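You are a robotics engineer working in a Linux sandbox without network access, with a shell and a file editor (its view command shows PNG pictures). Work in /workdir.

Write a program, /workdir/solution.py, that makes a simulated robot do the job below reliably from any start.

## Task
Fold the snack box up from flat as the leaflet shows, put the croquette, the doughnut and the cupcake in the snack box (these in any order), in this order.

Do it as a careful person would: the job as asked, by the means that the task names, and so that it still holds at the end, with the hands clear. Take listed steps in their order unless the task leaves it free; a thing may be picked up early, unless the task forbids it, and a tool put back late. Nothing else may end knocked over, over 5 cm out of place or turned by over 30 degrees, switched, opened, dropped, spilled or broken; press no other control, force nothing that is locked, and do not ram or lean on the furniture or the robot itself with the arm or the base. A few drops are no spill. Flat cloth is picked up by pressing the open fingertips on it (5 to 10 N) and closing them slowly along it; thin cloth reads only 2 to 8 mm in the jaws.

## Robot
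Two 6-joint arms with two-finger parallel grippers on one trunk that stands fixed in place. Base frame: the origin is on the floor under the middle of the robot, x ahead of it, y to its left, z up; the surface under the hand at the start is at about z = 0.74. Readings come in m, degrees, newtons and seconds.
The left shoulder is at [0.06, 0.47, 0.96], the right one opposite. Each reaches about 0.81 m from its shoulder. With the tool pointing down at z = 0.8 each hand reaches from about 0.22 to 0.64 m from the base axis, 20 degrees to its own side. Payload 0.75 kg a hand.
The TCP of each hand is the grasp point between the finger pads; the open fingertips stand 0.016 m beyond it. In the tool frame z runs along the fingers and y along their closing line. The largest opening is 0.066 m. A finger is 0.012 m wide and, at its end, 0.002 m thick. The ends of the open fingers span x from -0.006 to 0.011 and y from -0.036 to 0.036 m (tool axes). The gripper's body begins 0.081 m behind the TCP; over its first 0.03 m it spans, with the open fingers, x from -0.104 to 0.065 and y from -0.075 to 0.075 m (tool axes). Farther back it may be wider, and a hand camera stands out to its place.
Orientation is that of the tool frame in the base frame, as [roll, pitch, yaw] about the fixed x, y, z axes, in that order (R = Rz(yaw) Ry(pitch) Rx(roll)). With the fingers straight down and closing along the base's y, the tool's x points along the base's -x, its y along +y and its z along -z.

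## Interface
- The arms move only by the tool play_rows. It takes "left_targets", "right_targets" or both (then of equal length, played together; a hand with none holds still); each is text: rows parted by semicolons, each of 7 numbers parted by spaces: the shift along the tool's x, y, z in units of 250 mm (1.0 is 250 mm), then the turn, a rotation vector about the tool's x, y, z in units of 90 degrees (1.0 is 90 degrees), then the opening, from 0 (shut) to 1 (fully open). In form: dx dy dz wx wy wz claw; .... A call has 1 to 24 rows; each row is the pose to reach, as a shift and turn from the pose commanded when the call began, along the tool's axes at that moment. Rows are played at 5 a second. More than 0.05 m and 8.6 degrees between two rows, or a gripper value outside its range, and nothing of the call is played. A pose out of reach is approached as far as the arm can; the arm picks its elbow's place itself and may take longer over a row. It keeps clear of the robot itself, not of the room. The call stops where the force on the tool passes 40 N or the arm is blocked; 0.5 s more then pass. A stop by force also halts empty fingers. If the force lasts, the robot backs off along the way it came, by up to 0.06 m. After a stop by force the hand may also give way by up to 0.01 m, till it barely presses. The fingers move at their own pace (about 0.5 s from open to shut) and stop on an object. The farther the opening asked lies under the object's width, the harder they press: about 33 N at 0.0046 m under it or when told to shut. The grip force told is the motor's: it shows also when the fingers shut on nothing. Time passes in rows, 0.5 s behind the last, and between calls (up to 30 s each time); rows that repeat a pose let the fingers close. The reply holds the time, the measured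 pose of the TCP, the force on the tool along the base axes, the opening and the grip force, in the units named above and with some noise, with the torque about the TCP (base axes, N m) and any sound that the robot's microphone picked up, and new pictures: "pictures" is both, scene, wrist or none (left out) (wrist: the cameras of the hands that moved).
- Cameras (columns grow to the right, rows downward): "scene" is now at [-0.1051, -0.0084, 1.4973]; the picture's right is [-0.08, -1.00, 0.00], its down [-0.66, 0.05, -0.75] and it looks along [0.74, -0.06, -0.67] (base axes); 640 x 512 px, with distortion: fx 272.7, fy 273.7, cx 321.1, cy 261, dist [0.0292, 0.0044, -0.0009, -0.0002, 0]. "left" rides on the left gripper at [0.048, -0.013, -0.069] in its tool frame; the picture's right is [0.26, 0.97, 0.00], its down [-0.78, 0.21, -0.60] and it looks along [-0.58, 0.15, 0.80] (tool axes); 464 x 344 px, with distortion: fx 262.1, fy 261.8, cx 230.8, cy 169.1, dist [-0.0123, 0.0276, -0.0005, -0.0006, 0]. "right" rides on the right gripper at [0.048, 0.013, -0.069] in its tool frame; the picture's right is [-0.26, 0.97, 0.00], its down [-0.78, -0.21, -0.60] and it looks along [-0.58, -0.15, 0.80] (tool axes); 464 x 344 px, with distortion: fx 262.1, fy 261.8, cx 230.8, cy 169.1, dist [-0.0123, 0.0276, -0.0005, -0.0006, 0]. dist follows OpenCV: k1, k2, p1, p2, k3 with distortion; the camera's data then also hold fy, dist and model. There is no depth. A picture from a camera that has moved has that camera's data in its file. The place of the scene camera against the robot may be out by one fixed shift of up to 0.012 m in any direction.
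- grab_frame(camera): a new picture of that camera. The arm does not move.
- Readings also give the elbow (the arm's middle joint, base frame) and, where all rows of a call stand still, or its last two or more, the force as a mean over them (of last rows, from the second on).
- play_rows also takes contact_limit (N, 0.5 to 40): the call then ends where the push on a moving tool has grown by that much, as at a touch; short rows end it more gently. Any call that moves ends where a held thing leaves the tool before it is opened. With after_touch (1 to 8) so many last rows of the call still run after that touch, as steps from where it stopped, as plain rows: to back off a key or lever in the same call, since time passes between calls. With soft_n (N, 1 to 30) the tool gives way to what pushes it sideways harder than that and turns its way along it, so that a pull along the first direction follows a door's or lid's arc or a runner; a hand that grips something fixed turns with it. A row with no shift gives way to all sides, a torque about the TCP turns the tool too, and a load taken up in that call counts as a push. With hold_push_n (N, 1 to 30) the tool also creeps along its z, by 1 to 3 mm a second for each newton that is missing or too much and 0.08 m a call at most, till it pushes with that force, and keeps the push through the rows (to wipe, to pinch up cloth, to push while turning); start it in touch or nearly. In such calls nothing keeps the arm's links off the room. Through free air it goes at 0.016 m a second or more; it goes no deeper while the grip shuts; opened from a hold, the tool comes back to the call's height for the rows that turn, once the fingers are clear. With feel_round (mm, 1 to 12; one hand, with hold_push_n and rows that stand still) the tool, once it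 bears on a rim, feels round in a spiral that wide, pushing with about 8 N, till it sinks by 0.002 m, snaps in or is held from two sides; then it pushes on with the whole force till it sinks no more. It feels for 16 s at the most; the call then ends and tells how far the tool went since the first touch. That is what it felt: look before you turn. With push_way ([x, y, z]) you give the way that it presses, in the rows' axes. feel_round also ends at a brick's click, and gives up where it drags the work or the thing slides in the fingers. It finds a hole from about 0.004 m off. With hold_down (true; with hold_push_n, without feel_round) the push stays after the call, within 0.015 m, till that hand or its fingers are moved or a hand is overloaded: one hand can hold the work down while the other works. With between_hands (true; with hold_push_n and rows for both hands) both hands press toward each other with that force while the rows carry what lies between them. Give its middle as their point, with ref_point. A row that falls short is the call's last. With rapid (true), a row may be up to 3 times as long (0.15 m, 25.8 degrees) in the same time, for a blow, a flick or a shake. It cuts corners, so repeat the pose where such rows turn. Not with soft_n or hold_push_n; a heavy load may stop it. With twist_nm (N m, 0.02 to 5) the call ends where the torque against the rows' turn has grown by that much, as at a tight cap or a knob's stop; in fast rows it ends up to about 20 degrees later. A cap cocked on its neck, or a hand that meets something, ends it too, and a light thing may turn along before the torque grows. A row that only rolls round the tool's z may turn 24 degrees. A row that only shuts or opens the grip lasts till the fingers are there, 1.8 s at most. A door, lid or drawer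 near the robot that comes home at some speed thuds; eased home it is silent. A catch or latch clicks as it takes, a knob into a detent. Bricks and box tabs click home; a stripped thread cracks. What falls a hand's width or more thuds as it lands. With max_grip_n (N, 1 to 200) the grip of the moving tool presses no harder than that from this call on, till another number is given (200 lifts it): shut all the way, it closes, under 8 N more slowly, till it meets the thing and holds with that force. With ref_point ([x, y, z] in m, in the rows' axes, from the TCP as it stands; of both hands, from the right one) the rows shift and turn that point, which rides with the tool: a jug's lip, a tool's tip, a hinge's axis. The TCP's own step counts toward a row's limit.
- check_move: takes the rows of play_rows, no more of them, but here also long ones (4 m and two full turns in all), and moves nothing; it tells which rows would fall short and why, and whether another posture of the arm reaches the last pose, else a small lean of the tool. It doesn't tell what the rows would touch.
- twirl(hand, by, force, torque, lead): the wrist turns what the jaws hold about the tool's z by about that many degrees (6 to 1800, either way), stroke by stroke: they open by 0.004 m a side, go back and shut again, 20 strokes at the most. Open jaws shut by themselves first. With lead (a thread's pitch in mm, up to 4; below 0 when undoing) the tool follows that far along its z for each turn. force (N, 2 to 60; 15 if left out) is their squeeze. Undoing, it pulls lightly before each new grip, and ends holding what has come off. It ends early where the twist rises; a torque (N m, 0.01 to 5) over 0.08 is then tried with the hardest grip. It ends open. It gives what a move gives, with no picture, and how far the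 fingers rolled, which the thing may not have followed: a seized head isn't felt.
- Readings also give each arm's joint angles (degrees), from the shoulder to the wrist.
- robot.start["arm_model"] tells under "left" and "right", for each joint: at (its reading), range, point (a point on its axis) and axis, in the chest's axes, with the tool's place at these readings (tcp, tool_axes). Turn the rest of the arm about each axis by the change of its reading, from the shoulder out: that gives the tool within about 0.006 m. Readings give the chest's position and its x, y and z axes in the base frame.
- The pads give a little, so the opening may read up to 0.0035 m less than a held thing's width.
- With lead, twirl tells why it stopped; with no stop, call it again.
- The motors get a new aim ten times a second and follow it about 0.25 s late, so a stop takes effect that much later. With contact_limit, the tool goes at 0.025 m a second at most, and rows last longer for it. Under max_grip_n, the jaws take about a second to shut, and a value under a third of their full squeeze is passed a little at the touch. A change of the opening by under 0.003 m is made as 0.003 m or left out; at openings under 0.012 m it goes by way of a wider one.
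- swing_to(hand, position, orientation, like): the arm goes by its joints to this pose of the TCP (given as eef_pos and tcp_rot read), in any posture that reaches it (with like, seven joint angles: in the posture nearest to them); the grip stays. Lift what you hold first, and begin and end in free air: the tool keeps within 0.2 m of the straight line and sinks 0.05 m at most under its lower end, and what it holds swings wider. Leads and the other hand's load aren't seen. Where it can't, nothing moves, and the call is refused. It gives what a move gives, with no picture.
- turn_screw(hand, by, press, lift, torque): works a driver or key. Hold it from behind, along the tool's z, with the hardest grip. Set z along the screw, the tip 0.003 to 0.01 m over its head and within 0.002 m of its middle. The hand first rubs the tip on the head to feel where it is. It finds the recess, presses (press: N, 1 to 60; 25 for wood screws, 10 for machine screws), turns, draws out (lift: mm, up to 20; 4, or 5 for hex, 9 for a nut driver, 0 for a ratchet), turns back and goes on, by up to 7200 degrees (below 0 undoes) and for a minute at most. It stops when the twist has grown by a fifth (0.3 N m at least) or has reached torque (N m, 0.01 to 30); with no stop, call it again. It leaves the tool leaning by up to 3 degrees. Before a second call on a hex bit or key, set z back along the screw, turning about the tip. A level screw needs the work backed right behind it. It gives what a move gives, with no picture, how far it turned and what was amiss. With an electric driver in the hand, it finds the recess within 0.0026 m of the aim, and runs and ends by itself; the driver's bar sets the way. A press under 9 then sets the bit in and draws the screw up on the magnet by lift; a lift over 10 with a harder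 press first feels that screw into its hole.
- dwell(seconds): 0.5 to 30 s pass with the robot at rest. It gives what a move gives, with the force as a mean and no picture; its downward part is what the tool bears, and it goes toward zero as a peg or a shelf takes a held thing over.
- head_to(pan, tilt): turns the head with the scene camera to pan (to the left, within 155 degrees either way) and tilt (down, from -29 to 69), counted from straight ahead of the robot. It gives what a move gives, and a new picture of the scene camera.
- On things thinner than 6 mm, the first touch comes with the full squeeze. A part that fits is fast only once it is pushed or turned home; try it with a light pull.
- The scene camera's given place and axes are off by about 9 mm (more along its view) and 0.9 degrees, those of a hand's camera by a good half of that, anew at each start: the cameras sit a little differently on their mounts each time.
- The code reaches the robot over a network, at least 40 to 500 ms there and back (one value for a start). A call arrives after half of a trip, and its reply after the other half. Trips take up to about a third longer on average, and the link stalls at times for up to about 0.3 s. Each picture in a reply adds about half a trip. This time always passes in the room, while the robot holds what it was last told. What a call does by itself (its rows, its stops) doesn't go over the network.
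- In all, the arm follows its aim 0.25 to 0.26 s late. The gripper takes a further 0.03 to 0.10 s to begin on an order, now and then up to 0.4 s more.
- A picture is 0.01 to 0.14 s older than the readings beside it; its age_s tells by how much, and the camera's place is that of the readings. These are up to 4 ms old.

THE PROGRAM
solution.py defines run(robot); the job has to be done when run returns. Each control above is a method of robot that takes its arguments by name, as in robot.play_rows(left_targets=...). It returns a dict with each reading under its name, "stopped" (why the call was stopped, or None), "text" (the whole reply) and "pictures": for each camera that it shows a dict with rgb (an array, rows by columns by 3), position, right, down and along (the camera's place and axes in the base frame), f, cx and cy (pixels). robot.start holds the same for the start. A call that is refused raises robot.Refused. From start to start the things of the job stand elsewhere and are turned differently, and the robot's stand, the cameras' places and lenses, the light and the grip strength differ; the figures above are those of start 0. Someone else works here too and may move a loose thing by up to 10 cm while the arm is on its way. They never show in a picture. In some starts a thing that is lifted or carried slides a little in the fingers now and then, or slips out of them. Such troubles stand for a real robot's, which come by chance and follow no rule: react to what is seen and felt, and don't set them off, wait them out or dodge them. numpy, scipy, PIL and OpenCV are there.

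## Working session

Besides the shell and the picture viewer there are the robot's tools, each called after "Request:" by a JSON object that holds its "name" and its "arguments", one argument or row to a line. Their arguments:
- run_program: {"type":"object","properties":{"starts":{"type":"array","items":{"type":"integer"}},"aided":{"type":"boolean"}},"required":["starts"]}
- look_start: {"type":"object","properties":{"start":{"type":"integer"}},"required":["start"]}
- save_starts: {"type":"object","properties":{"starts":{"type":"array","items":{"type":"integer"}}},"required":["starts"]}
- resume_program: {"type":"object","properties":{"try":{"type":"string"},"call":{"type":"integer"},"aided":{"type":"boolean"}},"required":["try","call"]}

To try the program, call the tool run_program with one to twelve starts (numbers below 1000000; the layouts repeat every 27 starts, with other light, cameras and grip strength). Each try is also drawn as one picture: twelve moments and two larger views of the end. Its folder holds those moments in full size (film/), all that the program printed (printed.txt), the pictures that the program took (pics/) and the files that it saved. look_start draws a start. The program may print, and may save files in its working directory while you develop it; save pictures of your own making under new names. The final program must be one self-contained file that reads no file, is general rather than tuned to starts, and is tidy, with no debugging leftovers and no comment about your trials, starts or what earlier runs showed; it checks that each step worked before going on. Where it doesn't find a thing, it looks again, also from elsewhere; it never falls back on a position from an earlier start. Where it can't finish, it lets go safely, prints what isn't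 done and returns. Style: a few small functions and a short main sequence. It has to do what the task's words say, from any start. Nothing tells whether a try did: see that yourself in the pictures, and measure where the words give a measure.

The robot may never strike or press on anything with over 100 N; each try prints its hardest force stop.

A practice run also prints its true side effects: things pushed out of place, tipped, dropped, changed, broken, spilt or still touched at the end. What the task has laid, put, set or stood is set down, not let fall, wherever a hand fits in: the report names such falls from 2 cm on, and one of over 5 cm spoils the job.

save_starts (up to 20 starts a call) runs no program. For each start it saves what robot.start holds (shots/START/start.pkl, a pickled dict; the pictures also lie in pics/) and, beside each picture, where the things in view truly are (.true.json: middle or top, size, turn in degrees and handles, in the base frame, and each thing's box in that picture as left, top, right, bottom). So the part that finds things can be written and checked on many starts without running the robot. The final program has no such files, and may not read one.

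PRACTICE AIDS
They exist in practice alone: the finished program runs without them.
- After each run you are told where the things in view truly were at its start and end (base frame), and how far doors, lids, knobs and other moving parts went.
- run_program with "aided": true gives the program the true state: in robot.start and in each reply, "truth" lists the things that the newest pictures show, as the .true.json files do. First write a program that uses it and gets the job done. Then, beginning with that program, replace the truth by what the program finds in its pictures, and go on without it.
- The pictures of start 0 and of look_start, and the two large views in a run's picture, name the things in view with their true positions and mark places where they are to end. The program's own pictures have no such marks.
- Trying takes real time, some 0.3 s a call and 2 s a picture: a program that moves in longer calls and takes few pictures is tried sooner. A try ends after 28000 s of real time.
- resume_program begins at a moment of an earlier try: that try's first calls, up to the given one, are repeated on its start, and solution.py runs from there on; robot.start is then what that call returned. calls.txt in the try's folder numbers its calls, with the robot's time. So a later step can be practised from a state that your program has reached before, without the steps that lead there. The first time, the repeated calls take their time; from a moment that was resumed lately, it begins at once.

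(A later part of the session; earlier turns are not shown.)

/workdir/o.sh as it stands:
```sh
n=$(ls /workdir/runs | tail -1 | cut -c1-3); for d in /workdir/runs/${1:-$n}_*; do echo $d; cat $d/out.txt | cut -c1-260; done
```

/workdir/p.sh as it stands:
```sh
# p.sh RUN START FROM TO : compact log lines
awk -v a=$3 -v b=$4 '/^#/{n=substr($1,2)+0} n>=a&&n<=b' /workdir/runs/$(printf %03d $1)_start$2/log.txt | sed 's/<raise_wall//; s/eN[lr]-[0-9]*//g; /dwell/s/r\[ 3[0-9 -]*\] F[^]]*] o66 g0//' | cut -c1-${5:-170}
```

```bash
cd /workdir && ./o.sh 063 && ./p.sh 63 21 296 400 200
```

```text
/workdir/runs/063_start21
 ! #317 545s roll_end:379 r[387 -11 18] F[-1 -2 14] o9 g8 [386 72 y0] F87 N87 or90 sr81 ir100 eFr90 eNr90 heard: click, click
 look#323 d[ 5 -2] y-1 dz-3 w[0.2 0.8] q0.85 F93/90 N72/88 or93/90
== roll1 #323 554s [387 73 y0 t2] F90 N88 or90 sr77 ir102 eFr90 eNr90
== hold2 #341 580s [404 75 y1 t2] F91 N88 or90 sr77 ir102 eFr90
 look#343 d[ 3 -5] y-0 dz-6 w[ 1.1 -0.2] q0.74 F93/91 N74/88
== ears2 #368 630s [408 78 y1 t1] F90 N89 or90 sr77 ir102 eFl90 eNl88
 look#370 d[ 3 -15] y0 dz-4 w[0.1 0.8] q0.73 F91/90 N75/89
== raise2 #390 663s [417 80 y0] F89 N89 or90 sr77 ir102 eFl90 eNl88
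 look#392 d[1 0] y0 dz-2 w[1.6 0.6] q0.74 F92/90 N72/89 ol20/1
 look#418 d[ 4 -9] y2 dz-3 w[0.2 1.1] q0.60 F92/91 N75/91 ol86/0
 look#420 d[ 9 -25] y2 dz-3 w[-0.8 -0.1] q0.63 F86/91 N87/91 ol74/0
FAILED roll2 the box is not to be seen [419 83 y0] F91 N91 or90 sr77 ir102 eFl90 eNl87
#297 519s roll_end:375 r[ 386 -131 95] F[-2 -2 1] o0 g16 [388 78 y0] F87 N77 or49 eFr88 eNr76 
#298 520s settle:208<roll_end r[ 388 -110 73] F[-3 -1 2] o0 g16 [388 78 y0] F87 N77 or49 eFr88 eNr76 
#299 520s settle:211<roll_end r[ 390 -107 65] F[-3 -2 2] o0 g16 [388 78 y0] F87 N77 or49 eFr88 eNr76 
#300 521s settle:211<roll_end r[ 388 -106 65] F[-2 -1 2] o0 g16 [388 78 y0] F87 N77 or49 eFr88 eNr76 
#301 523s follow:216<roll_end r[389 -76 64] F[-2 -3 1] o0 g16 [388 78 y0] F87 N77 or58 eFr88 eNr80 
#302 525s follow:216<roll_end r[390 -62 68] F[-1 -3 0] o25 g0 [388 78 y0] F87 N76 or72 sr2 ir2 eFr88 eNr84 
#303 526s follow:216<roll_end r[390 -55 68] F[-2 -3 2] o50 g0 [389 78 y0] F87 N76 or85 sr2 ir2 eFr89 eNr88 
#304 527s follow:216<roll_end r[391 -43 69] F[-3 -7 2] o49 g0 [389 78 y0] F87 N76 or91 sr9 ir6 eFr90 eNr91 
#305 529s follow:216<roll_end r[393 -33 67] F[-3 -6 3] o49 g0 [389 78 y0] F87 N76 or91 sr26 ir12 eFr104 eNr93 
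#306 530s follow:216<roll_end r[393 -23 62] F[-2 -7 4] o52 g0 [389 78 y0] F87 N77 or91 sr54 ir12 eFr107 eNr98 
#307 531s follow:216<roll_end r[393 -16 57] F[-2 -7 6] o55 g0 [389 78 y0] F86 N81 or92 sr70 ir21 eFr117 eNr99 
#308 533s follow:216<roll_end r[393 -9 58] F[-1 -6 14] o51 g0 [389 78 y0] F87 N82 or92 sr67 ir38 eFr116 eNr98 
#309 534s follow:216<roll_end r[393 -5 60] F[-4 -8 25] o47 g0 [389 78 y0] F87 N82 or92 sr68 ir38 eFr116 eNr98 
#310 536s follow:216<roll_end r[394 -2 60] F[ -9 -14 33] o43 g0 [389 78 y0] F88 N82 or92 sr69 ir39 eFr115 eNr98 
#311 537s roll_end:378 r[393 2 60] F[ 5 6 30] o33 g1 [389 78 y0] F89 N82 or92 sr68 ir42 eFr114 eNr97 
#312 538s roll_end:378 r[387 -7 28] F[2 5 7] o25 g2 [386 72 y0] F88 N85 or89 sr89 ir73 eFr90 eNr89 
#313 540s roll_end:378 r[387 -7 28] F[ 0 0 10] o20 g13 [385 71 y1] F87 N85 or89 sr86 ir78 eFr90 eNr89 
#314 541s roll_end:378 r[386 -10 27] F[-2 -4 13] o15 g12 [385 71 y1] F87 N85 or89 sr75 ir95 eFr90 eNr89 
#315 542s roll_end:378 r[387 -11 26] F[ 0 2 13] o8 g22 [386 72 y0] F87 N85 or90 sr74 ir106 eFr90 eNr90 
#316 543s roll_end:378 r[387 -11 26] F[ 0 0 13] o8 g21 [386 72 y0] F87 N85 or90 sr74 ir106 eFr90 eNr90 
#317 545s roll_end:379 r[387 -11 18] F[-1 -2 14] o9 g8 [386 72 y0] F87 N87 or90 sr81 ir100 eFr90 eNr90 heard: click, click
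#318 546s roll_end:379 r[387 -11 18] F[-2 -3 18] o9 g12 [386 72 y0] F88 N88 or90 sr81 ir100 eFr90 eNr90 
#319 548s roll_end:379 r[387 -11 18] F[-3 -7 20] o9 g22 [386 72 y0] F88 N88 or90 sr81 ir100 eFr90 eNr90 
#320 549s roll_end:379 r[387 -11 18] F[-4 -8 18] o9 g21 [386 72 y0] F88 N88 or90 sr81 ir100 eFr90 eNr90 
#321 552s let_go:330<roll_end r[376 -19 58] F[ 0 1 -4] o27 g1 [386 73 y0 t3] F90 N88 or90 sr77 ir102 eFr90 eNr90 
#322 553s view:222<look r[315 -75 142] F[ 2 3 -1] o66 g0 [387 73 y0 t3] F90 N88 or90 sr77 ir102 eFr90 eNr90 
#323 554s view:222<look r[314 -75 142] F[ 3 3 -2] o66 g0 [387 73 y0 t2] F90 N88 or90 sr77 ir102 eFr90 eNr90 
>>  look#323 d[ 5 -2] y-1 dz-3 w[0.2 0.8] q0.85 F93/90 N72/88 or93/90
>> == roll1 #323 554s [387 73 y0 t2] F90 N88 or90 sr77 ir102 eFr90 eNr90
#324 555s carry:322 l[456 95 37] F[ 1 -4 2] o2 g21 [386 74 y0 t2] F90 N88 or90 sr77 ir102 eFr90 eNr90 
#325 556s settle:208<carry l[461 93 37] F[-5 4 7] o2 g21 [392 71 y0 t2] F90 N88 or90 sr77 ir102 eFr90 eNr90 
#326 557s settle:211<carry l[461 93 38] F[-3 1 2] o2 g21 [391 71 y0 t3] F90 N88 or90 sr77 ir102 eFr90 eNr90 
#327 558s settle:211<carry l[461 93 38] F[1 0 0] o2 g20 [391 71 y0 t3] F90 N88 or90 sr77 ir102 eFr90 eNr90 
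#328 558s settle:211<carry l[461 93 38] F[ 2 -2 -2] o2 g21 [392 71 y0 t2] F90 N88 or90 sr77 ir102 eFr90 eNr90 
#329 560s carry:322 l[465 90 37] F[-4 5 9] o2 g22 [396 68 y0 t2] F90 N88 or90 sr77 ir102 eFr90 eNr90 
#330 563s let_go:330 l[457 119 100] F[ 4 -2 -2] o26 g0 [396 68 y0] F90 N88 or90 sr77 ir102 eFr90 eNr90 
#331 566s l[331 362 220] F[2 0 0] o66 g0 [396 68 y0] F90 N88 or90 sr77 ir102 eFr90 eNr90 
#332 569s view:222<look r[411 -1 167] F[-4 -5 -1] o66 g0 [396 68 y0] F90 N88 or90 sr77 ir102 eFr90 eNr90 
#333 570s view:222<look r[413 0 169] F[-4 -6 -1] o66 g0 [396 68 y0] F90 N88 or90 sr77 ir102 eFr90 
>>  look#333 d[ 5 11] y-0 dz0 w[-0.9 2.7] q0.85 F95/90 N85/88
#334 572s hold:345 r[461 27 131] F[ 5 4 -1] o36 g0 [396 68 y0] F90 N88 or90 sr77 ir102 eFr90 
#335 572s settle:208<hold r[464 30 109] F[1 1 1] o36 g0 [396 68 y0] F90 N88 or90 sr77 ir102 eFr90 
#336 573s settle:211<hold r[460 24 84] F[0 1 1] o36 g0 [396 68 y0] F90 N88 or90 sr77 ir102 eFr90 
#337 575s settle:208<hold r[465 51 28] F[-5 -4 1] o36 g0 [396 68 y0] F90 N88 or90 sr77 ir102 eFr90 
#338 576s settle:211<hold r[464 60 34] F[-4 -4 2] o36 g0 [396 68 y0] F90 N88 or90 sr77 ir102 eFr90 
#339 577s hold:346 r[464 61 34] F[-3 -2 2] o2 g21 [404 67 y1] F91 N88 or90 sr77 ir102 eFr90 
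#340 578s steady:352 r[462 63 33] F[-5 -5 2] o2 g21 [400 69 y2 t2] F91 N88 or90 sr77 ir102 eFr90 
#341 580s steady:353 r[466 68 32] F[-6 -6 10] o2 g21 [404 75 y1 t2] F91 N88 or90 sr77 ir102 eFr90 
>> == hold2 #341 580s [404 75 y1 t2] F91 N88 or90 sr77 ir102 eFr90
#342 582s view:222<look l[322 239 149] F[-1 1 0] o66 g0 [405 76 y1 t2] F91 N88 or90 sr77 ir102 eFr90 
#343 583s view:222<look l[323 238 149] F[-2 2 1] o66 g0 [405 76 y1 t2] F91 N88 or90 sr77 ir102 
>>  look#343 d[ 3 -5] y-0 dz-6 w[ 1.1 -0.2] q0.74 F93/91 N74/88
#344 584s fold_ear:359 l[311 206 113] F[1 0 1] o0 g17 [405 76 y1 t2] F91 N88 or90 sr77 ir102 
#345 585s settle:208<fold_ear l[311 206 93] F[2 0 1] o0 g16 [405 76 y1 t2] F91 N88 or90 sr77 ir102 
#346 586s settle:211<fold_ear l[306 207 79] F[-1 1 1] o0 g17 [405 76 y1 t2] F91 N88 or90 sr77 ir102 
#347 586s settle:211<fold_ear l[303 206 78] F[-2 1 0] o0 g17 [405 76 y1 t2] F91 N88 or90 sr77 ir102 
#348 587s settle:211<fold_ear l[305 205 78] F[ 0 0 -2] o0 g16 [405 76 y1 t2] F91 N88 or90 sr77 ir102 
#349 589s settle:208<fold_ear l[308 203 35] F[0 2 2] o0 g16 [405 77 y1 t2] F91 N88 or90 sr77 ir102 
#350 590s settle:211<fold_ear l[307 203 31] F[0 0 1] o0 g16 [405 77 y1 t2] F91 N88 or90 sr77 ir102 
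#351 590s settle:211<fold_ear l[306 204 31] F[-1 1 2] o0 g16 [406 77 y1 t2] F91 N88 or90 sr77 ir102 
#352 595s fold_ear:360 l[388 180 28] F[-4 2 1] o0 g16 [406 77 y1 t1] F90 N89 or90 sr77 ir102 eNl94 
#353 597s fold_ear:360 l[376 144 28] F[-1 2 2] o0 g16 [406 77 y1 t1] F90 N89 or90 sr77 ir102 eNl150 
#354 603s fold_ear:360 l[376 143 28] F[0 2 2] o0 g16 r[469 70 32] F[-4 -3 10] o2 g21 [407 77 y1 t1] F90 N89 or90 sr77 ir102 eNl150 
#355 606s fold_ear:361 l[383 226 82] F[ 3 -1 -2] o0 g16 [407 77 y1 t1] F90 N89 or90 sr77 ir102 eNl88 
#356 608s fold_ear:359 l[506 208 96] F[-3 0 0] o0 g17 [407 78 y1 t1] F90 N89 or90 sr77 ir102 eNl88 
#357 608s settle:208<fold_ear l[508 207 77] F[-2 1 2] o0 g16 [407 78 y1 t1] F90 N89 or90 sr77 ir102 eNl88 
#358 609s settle:211<fold_ear l[510 207 78] F[-4 1 0] o0 g16 [407 78 y1 t1] F90 N89 or90 sr77 ir102 eNl88 
#359 610s settle:211<fold_ear l[514 207 79] F[ 3 -2 -2] o0 g16 [407 78 y1 t1] F90 N89 or90 sr77 ir102 eNl88 
#360 611s settle:211<fold_ear l[512 208 78] F[ 3 -2 -1] o0 g16 [407 78 y1 t1] F90 N89 or90 sr77 ir102 eNl88 
#361 612s settle:208<fold_ear l[515 207 41] F[0 0 2] o0 g16 [407 78 y1 t1] F90 N89 or90 sr77 ir102 eNl88 
#362 613s settle:211<fold_ear l[514 208 33] F[0 0 2] o0 g16 [407 78 y1 t1] F90 N89 or90 sr77 ir102 eNl88 
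#363 614s settle:211<fold_ear l[511 208 30] F[-2 0 2] o0 g16 [407 78 y1 t1] F90 N89 or90 sr77 ir102 eNl88 
#364 614s settle:211<fold_ear l[511 208 30] F[0 0 1] o0 g16 [407 78 y1 t1] F90 N89 or90 sr77 ir102 eNl88 
#365 620s fold_ear:360 l[427 183 21] F[-1 2 -1] o0 g16 [407 78 y1 t1] F90 N89 or90 sr77 ir102 eFl91 eNl88 
#366 622s fold_ear:360 l[445 147 28] F[-4 2 1] o0 g16 [407 78 y1 t1] F90 N89 or90 sr77 ir102 eFl153 eNl88 
#367 627s fold_ear:360 l[445 147 28] F[-2 2 2] o0 g16 r[470 71 32] F[-1 0 10] o2 g21 [407 78 y1 t1] F90 N89 or90 sr77 ir102 eFl154 eNl88 
#368 630s fold_ear:361 l[434 229 83] F[ 3 -2 -3] o0 g16 [408 78 y1 t1] F90 N89 or90 sr77 ir102 eFl90 eNl88 
>> == ears2 #368 630s [408 78 y1 t1] F90 N89 or90 sr77 ir102 eFl90 eNl88
#369 632s view:222<look l[332 228 139] F[ 2 -2 -1] o66 g0 [408 78 y1 t1] F90 N89 or90 sr77 ir102 eFl90 eNl88 
#370 632s view:222<look l[331 228 138] F[ 3 -1 0] o66 g0 [408 78 y1 t1] F90 N89 or90 sr77 ir102 eFl90 eNl88 
>>  look#370 d[ 3 -15] y0 dz-4 w[0.1 0.8] q0.73 F91/90 N75/89
#371 634s raise_end:366 l[404 287 136] F[-3 1 1] o66 g0 [408 78 y1 t1] F90 N89 or90 sr77 ir102 eFl90 eNl88 
#372 636s settle:208<raise_end r[462 57 26] F[4 5 0] o2 g21 [401 69 y2 t1] F90 N89 or90 sr77 ir102 eFl90 eNl88 
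#373 637s settle:211<raise_end r[466 56 47] F[ 3 3 -3] o2 g21 [405 69 y1 t2] F90 N89 or90 sr77 ir102 eFl90 eNl88 
#374 637s settle:211<raise_end r[467 57 54] F[ 4 4 -3] o2 g21 [407 71 y1 t2] F90 N89 or90 sr77 ir102 eFl90 eNl88 
#375 638s settle:211<raise_end r[467 57 54] F[ 1 1 -2] o2 g20 [407 70 y1 t2] F90 N89 or90 sr77 ir102 eFl90 eNl88 
#376 639s settle:208<raise_end l[407 277 98] F[-2 0 1] o66 g0 [407 71 y1 t2] F90 N89 or90 sr77 ir102 eFl90 eNl88 
#377 640s settle:211<raise_end l[410 275 98] F[-3 1 2] o66 g0 [407 71 y1 t2] F90 N89 or90 sr77 ir102 eFl90 eNl88 
#378 642s settle:208<raise_end l[412 230 62] F[-3 3 3] o66 g0 [408 69 y2 t2] F90 N89 ol-9 or90 sl-2 sr77 il-2 ir102 eFl90 eNl88 
#379 643s settle:211<raise_end l[411 226 63] F[-2 2 1] o66 g0 [408 69 y2 t2] F89 N89 ol-9 or90 sl-2 sr77 il-2 ir102 eFl90 eNl88 
#380 644s settle:211<raise_end l[412 225 64] F[-2 2 2] o66 g0 [408 69 y2 t2] F89 N89 ol-8 or90 sl-2 sr77 il-2 ir102 eFl90 eNl88 
#381 646s raise_end:368 r[475 66 51] F[-5 -5 3] o2 g20 [413 70 y1 t10] F89 N89 ol9 or90 sr77 ir102 eFl90 eNl88 
#382 648s raise_end:368 r[476 67 31] F[-6 -6 7] o2 g21 [415 76 y0] F89 N89 or90 sr77 ir102 eFl90 eNl88 
#383 649s follow:216<raise_end l[408 213 72] F[ 1 0 -2] o66 g0 [416 78 y0] F89 N89 or90 sr77 ir102 eFl90 eNl88 
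#384 651s follow:216<raise_end l[410 197 82] F[-1 0 -1] o66 g0 [416 78 y0] F89 N89 or90 sr77 ir102 eFl90 eNl88 
#385 652s follow:216<raise_end l[412 179 90] F[ 0 1 -2] o66 g0 [417 79 y0] F89 N89 or90 sr77 ir102 eFl90 eNl88 
#386 654s follow:216<raise_end l[412 163 94] F[-1 1 -2] o66 g0 [417 79 y0] F89 N89 or90 sr77 ir102 eFl90 eNl88 
#387 655s follow:216<raise_end l[414 146 100] F[-2 1 -1] o66 g0 [417 79 y0] F89 N89 or90 sr77 ir102 eFl90 eNl88 
#388 657s follow:216<raise_end l[413 133 103] F[-3 1 1] o66 g0 [417 80 y0] F89 N89 or90 sr77 ir102 eFl90 eNl88 
#389 659s raise_end:370 l[413 132 104] F[-3 1 1] o66 g0 r[479 71 31] F[-4 -7 12] o2 g21 [417 80 y0] F89 N89 or90 sr77 ir102 eFl90 eNl88 
#390 663s raise_end:370 l[412 263 122] F[ 4 0 -1] o66 g0 [417 80 y0] F89 N89 or90 sr77 ir102 eFl90 eNl88 
>> == raise2 #390 663s [417 80 y0] F89 N89 or90 sr77 ir102 eFl90 eNl88
#391 664s view:222<look l[332 218 142] F[ 3 -1 -1] o66 g0 [417 80 y0] F90 N89 or90 sr77 ir102 eFl90 eNl88 
#392 665s view:222<look l[332 218 142] F[ 3 -2 -2] o66 g0 [417 80 y0] F90 N89 or90 sr77 ir102 eFl90 eNl88 
>>  look#392 d[1 0] y0 dz-2 w[1.6 0.6] q0.74 F92/90 N72/89 ol20/1
#393 667s roll_end:375 l[418 292 96] F[-4 1 1] o0 g16 [417 80 y0] F90 N89 or90 sr77 ir102 eFl90 eNl88 
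#394 668s settle:208<roll_end l[418 272 75] F[-2 1 1] o0 g16 [417 80 y0] F90 N89 or90 sr77 ir102 eFl90 eNl88 
#395 668s settle:211<roll_end l[422 268 67] F[-2 1 2] o0 g16 [418 81 y0] F90 N89 or90 sr77 ir102 eFl90 eNl88 
#396 670s follow:216<roll_end l[422 234 67] F[-3 2 0] o0 g16 [418 81 y0] F90 N89 or90 sr77 ir102 eFl90 eNl88 
#397 672s follow:216<roll_end l[422 221 72] F[-4 1 0] o25 g0 [418 81 y0] F90 N89 or90 sr77 ir102 eFl90 eNl88 
#398 673s follow:216<roll_end l[422 214 71] F[-3 2 1] o50 g0 [418 81 y0] F90 N89 or90 sr77 ir102 eFl90 eNl88 
#399 674s follow:216<roll_end l[423 200 74] F[-2 1 1] o50 g0 [418 81 y0] F90 N89 or90 sr77 ir102 eFl90 eNl88 
#400 676s follow:216<roll_end l[422 190 70] F[-3 2 2] o50 g0 [418 81 y0] F90 N89 or90 sr77 ir102 eFl90 eNl88 
```

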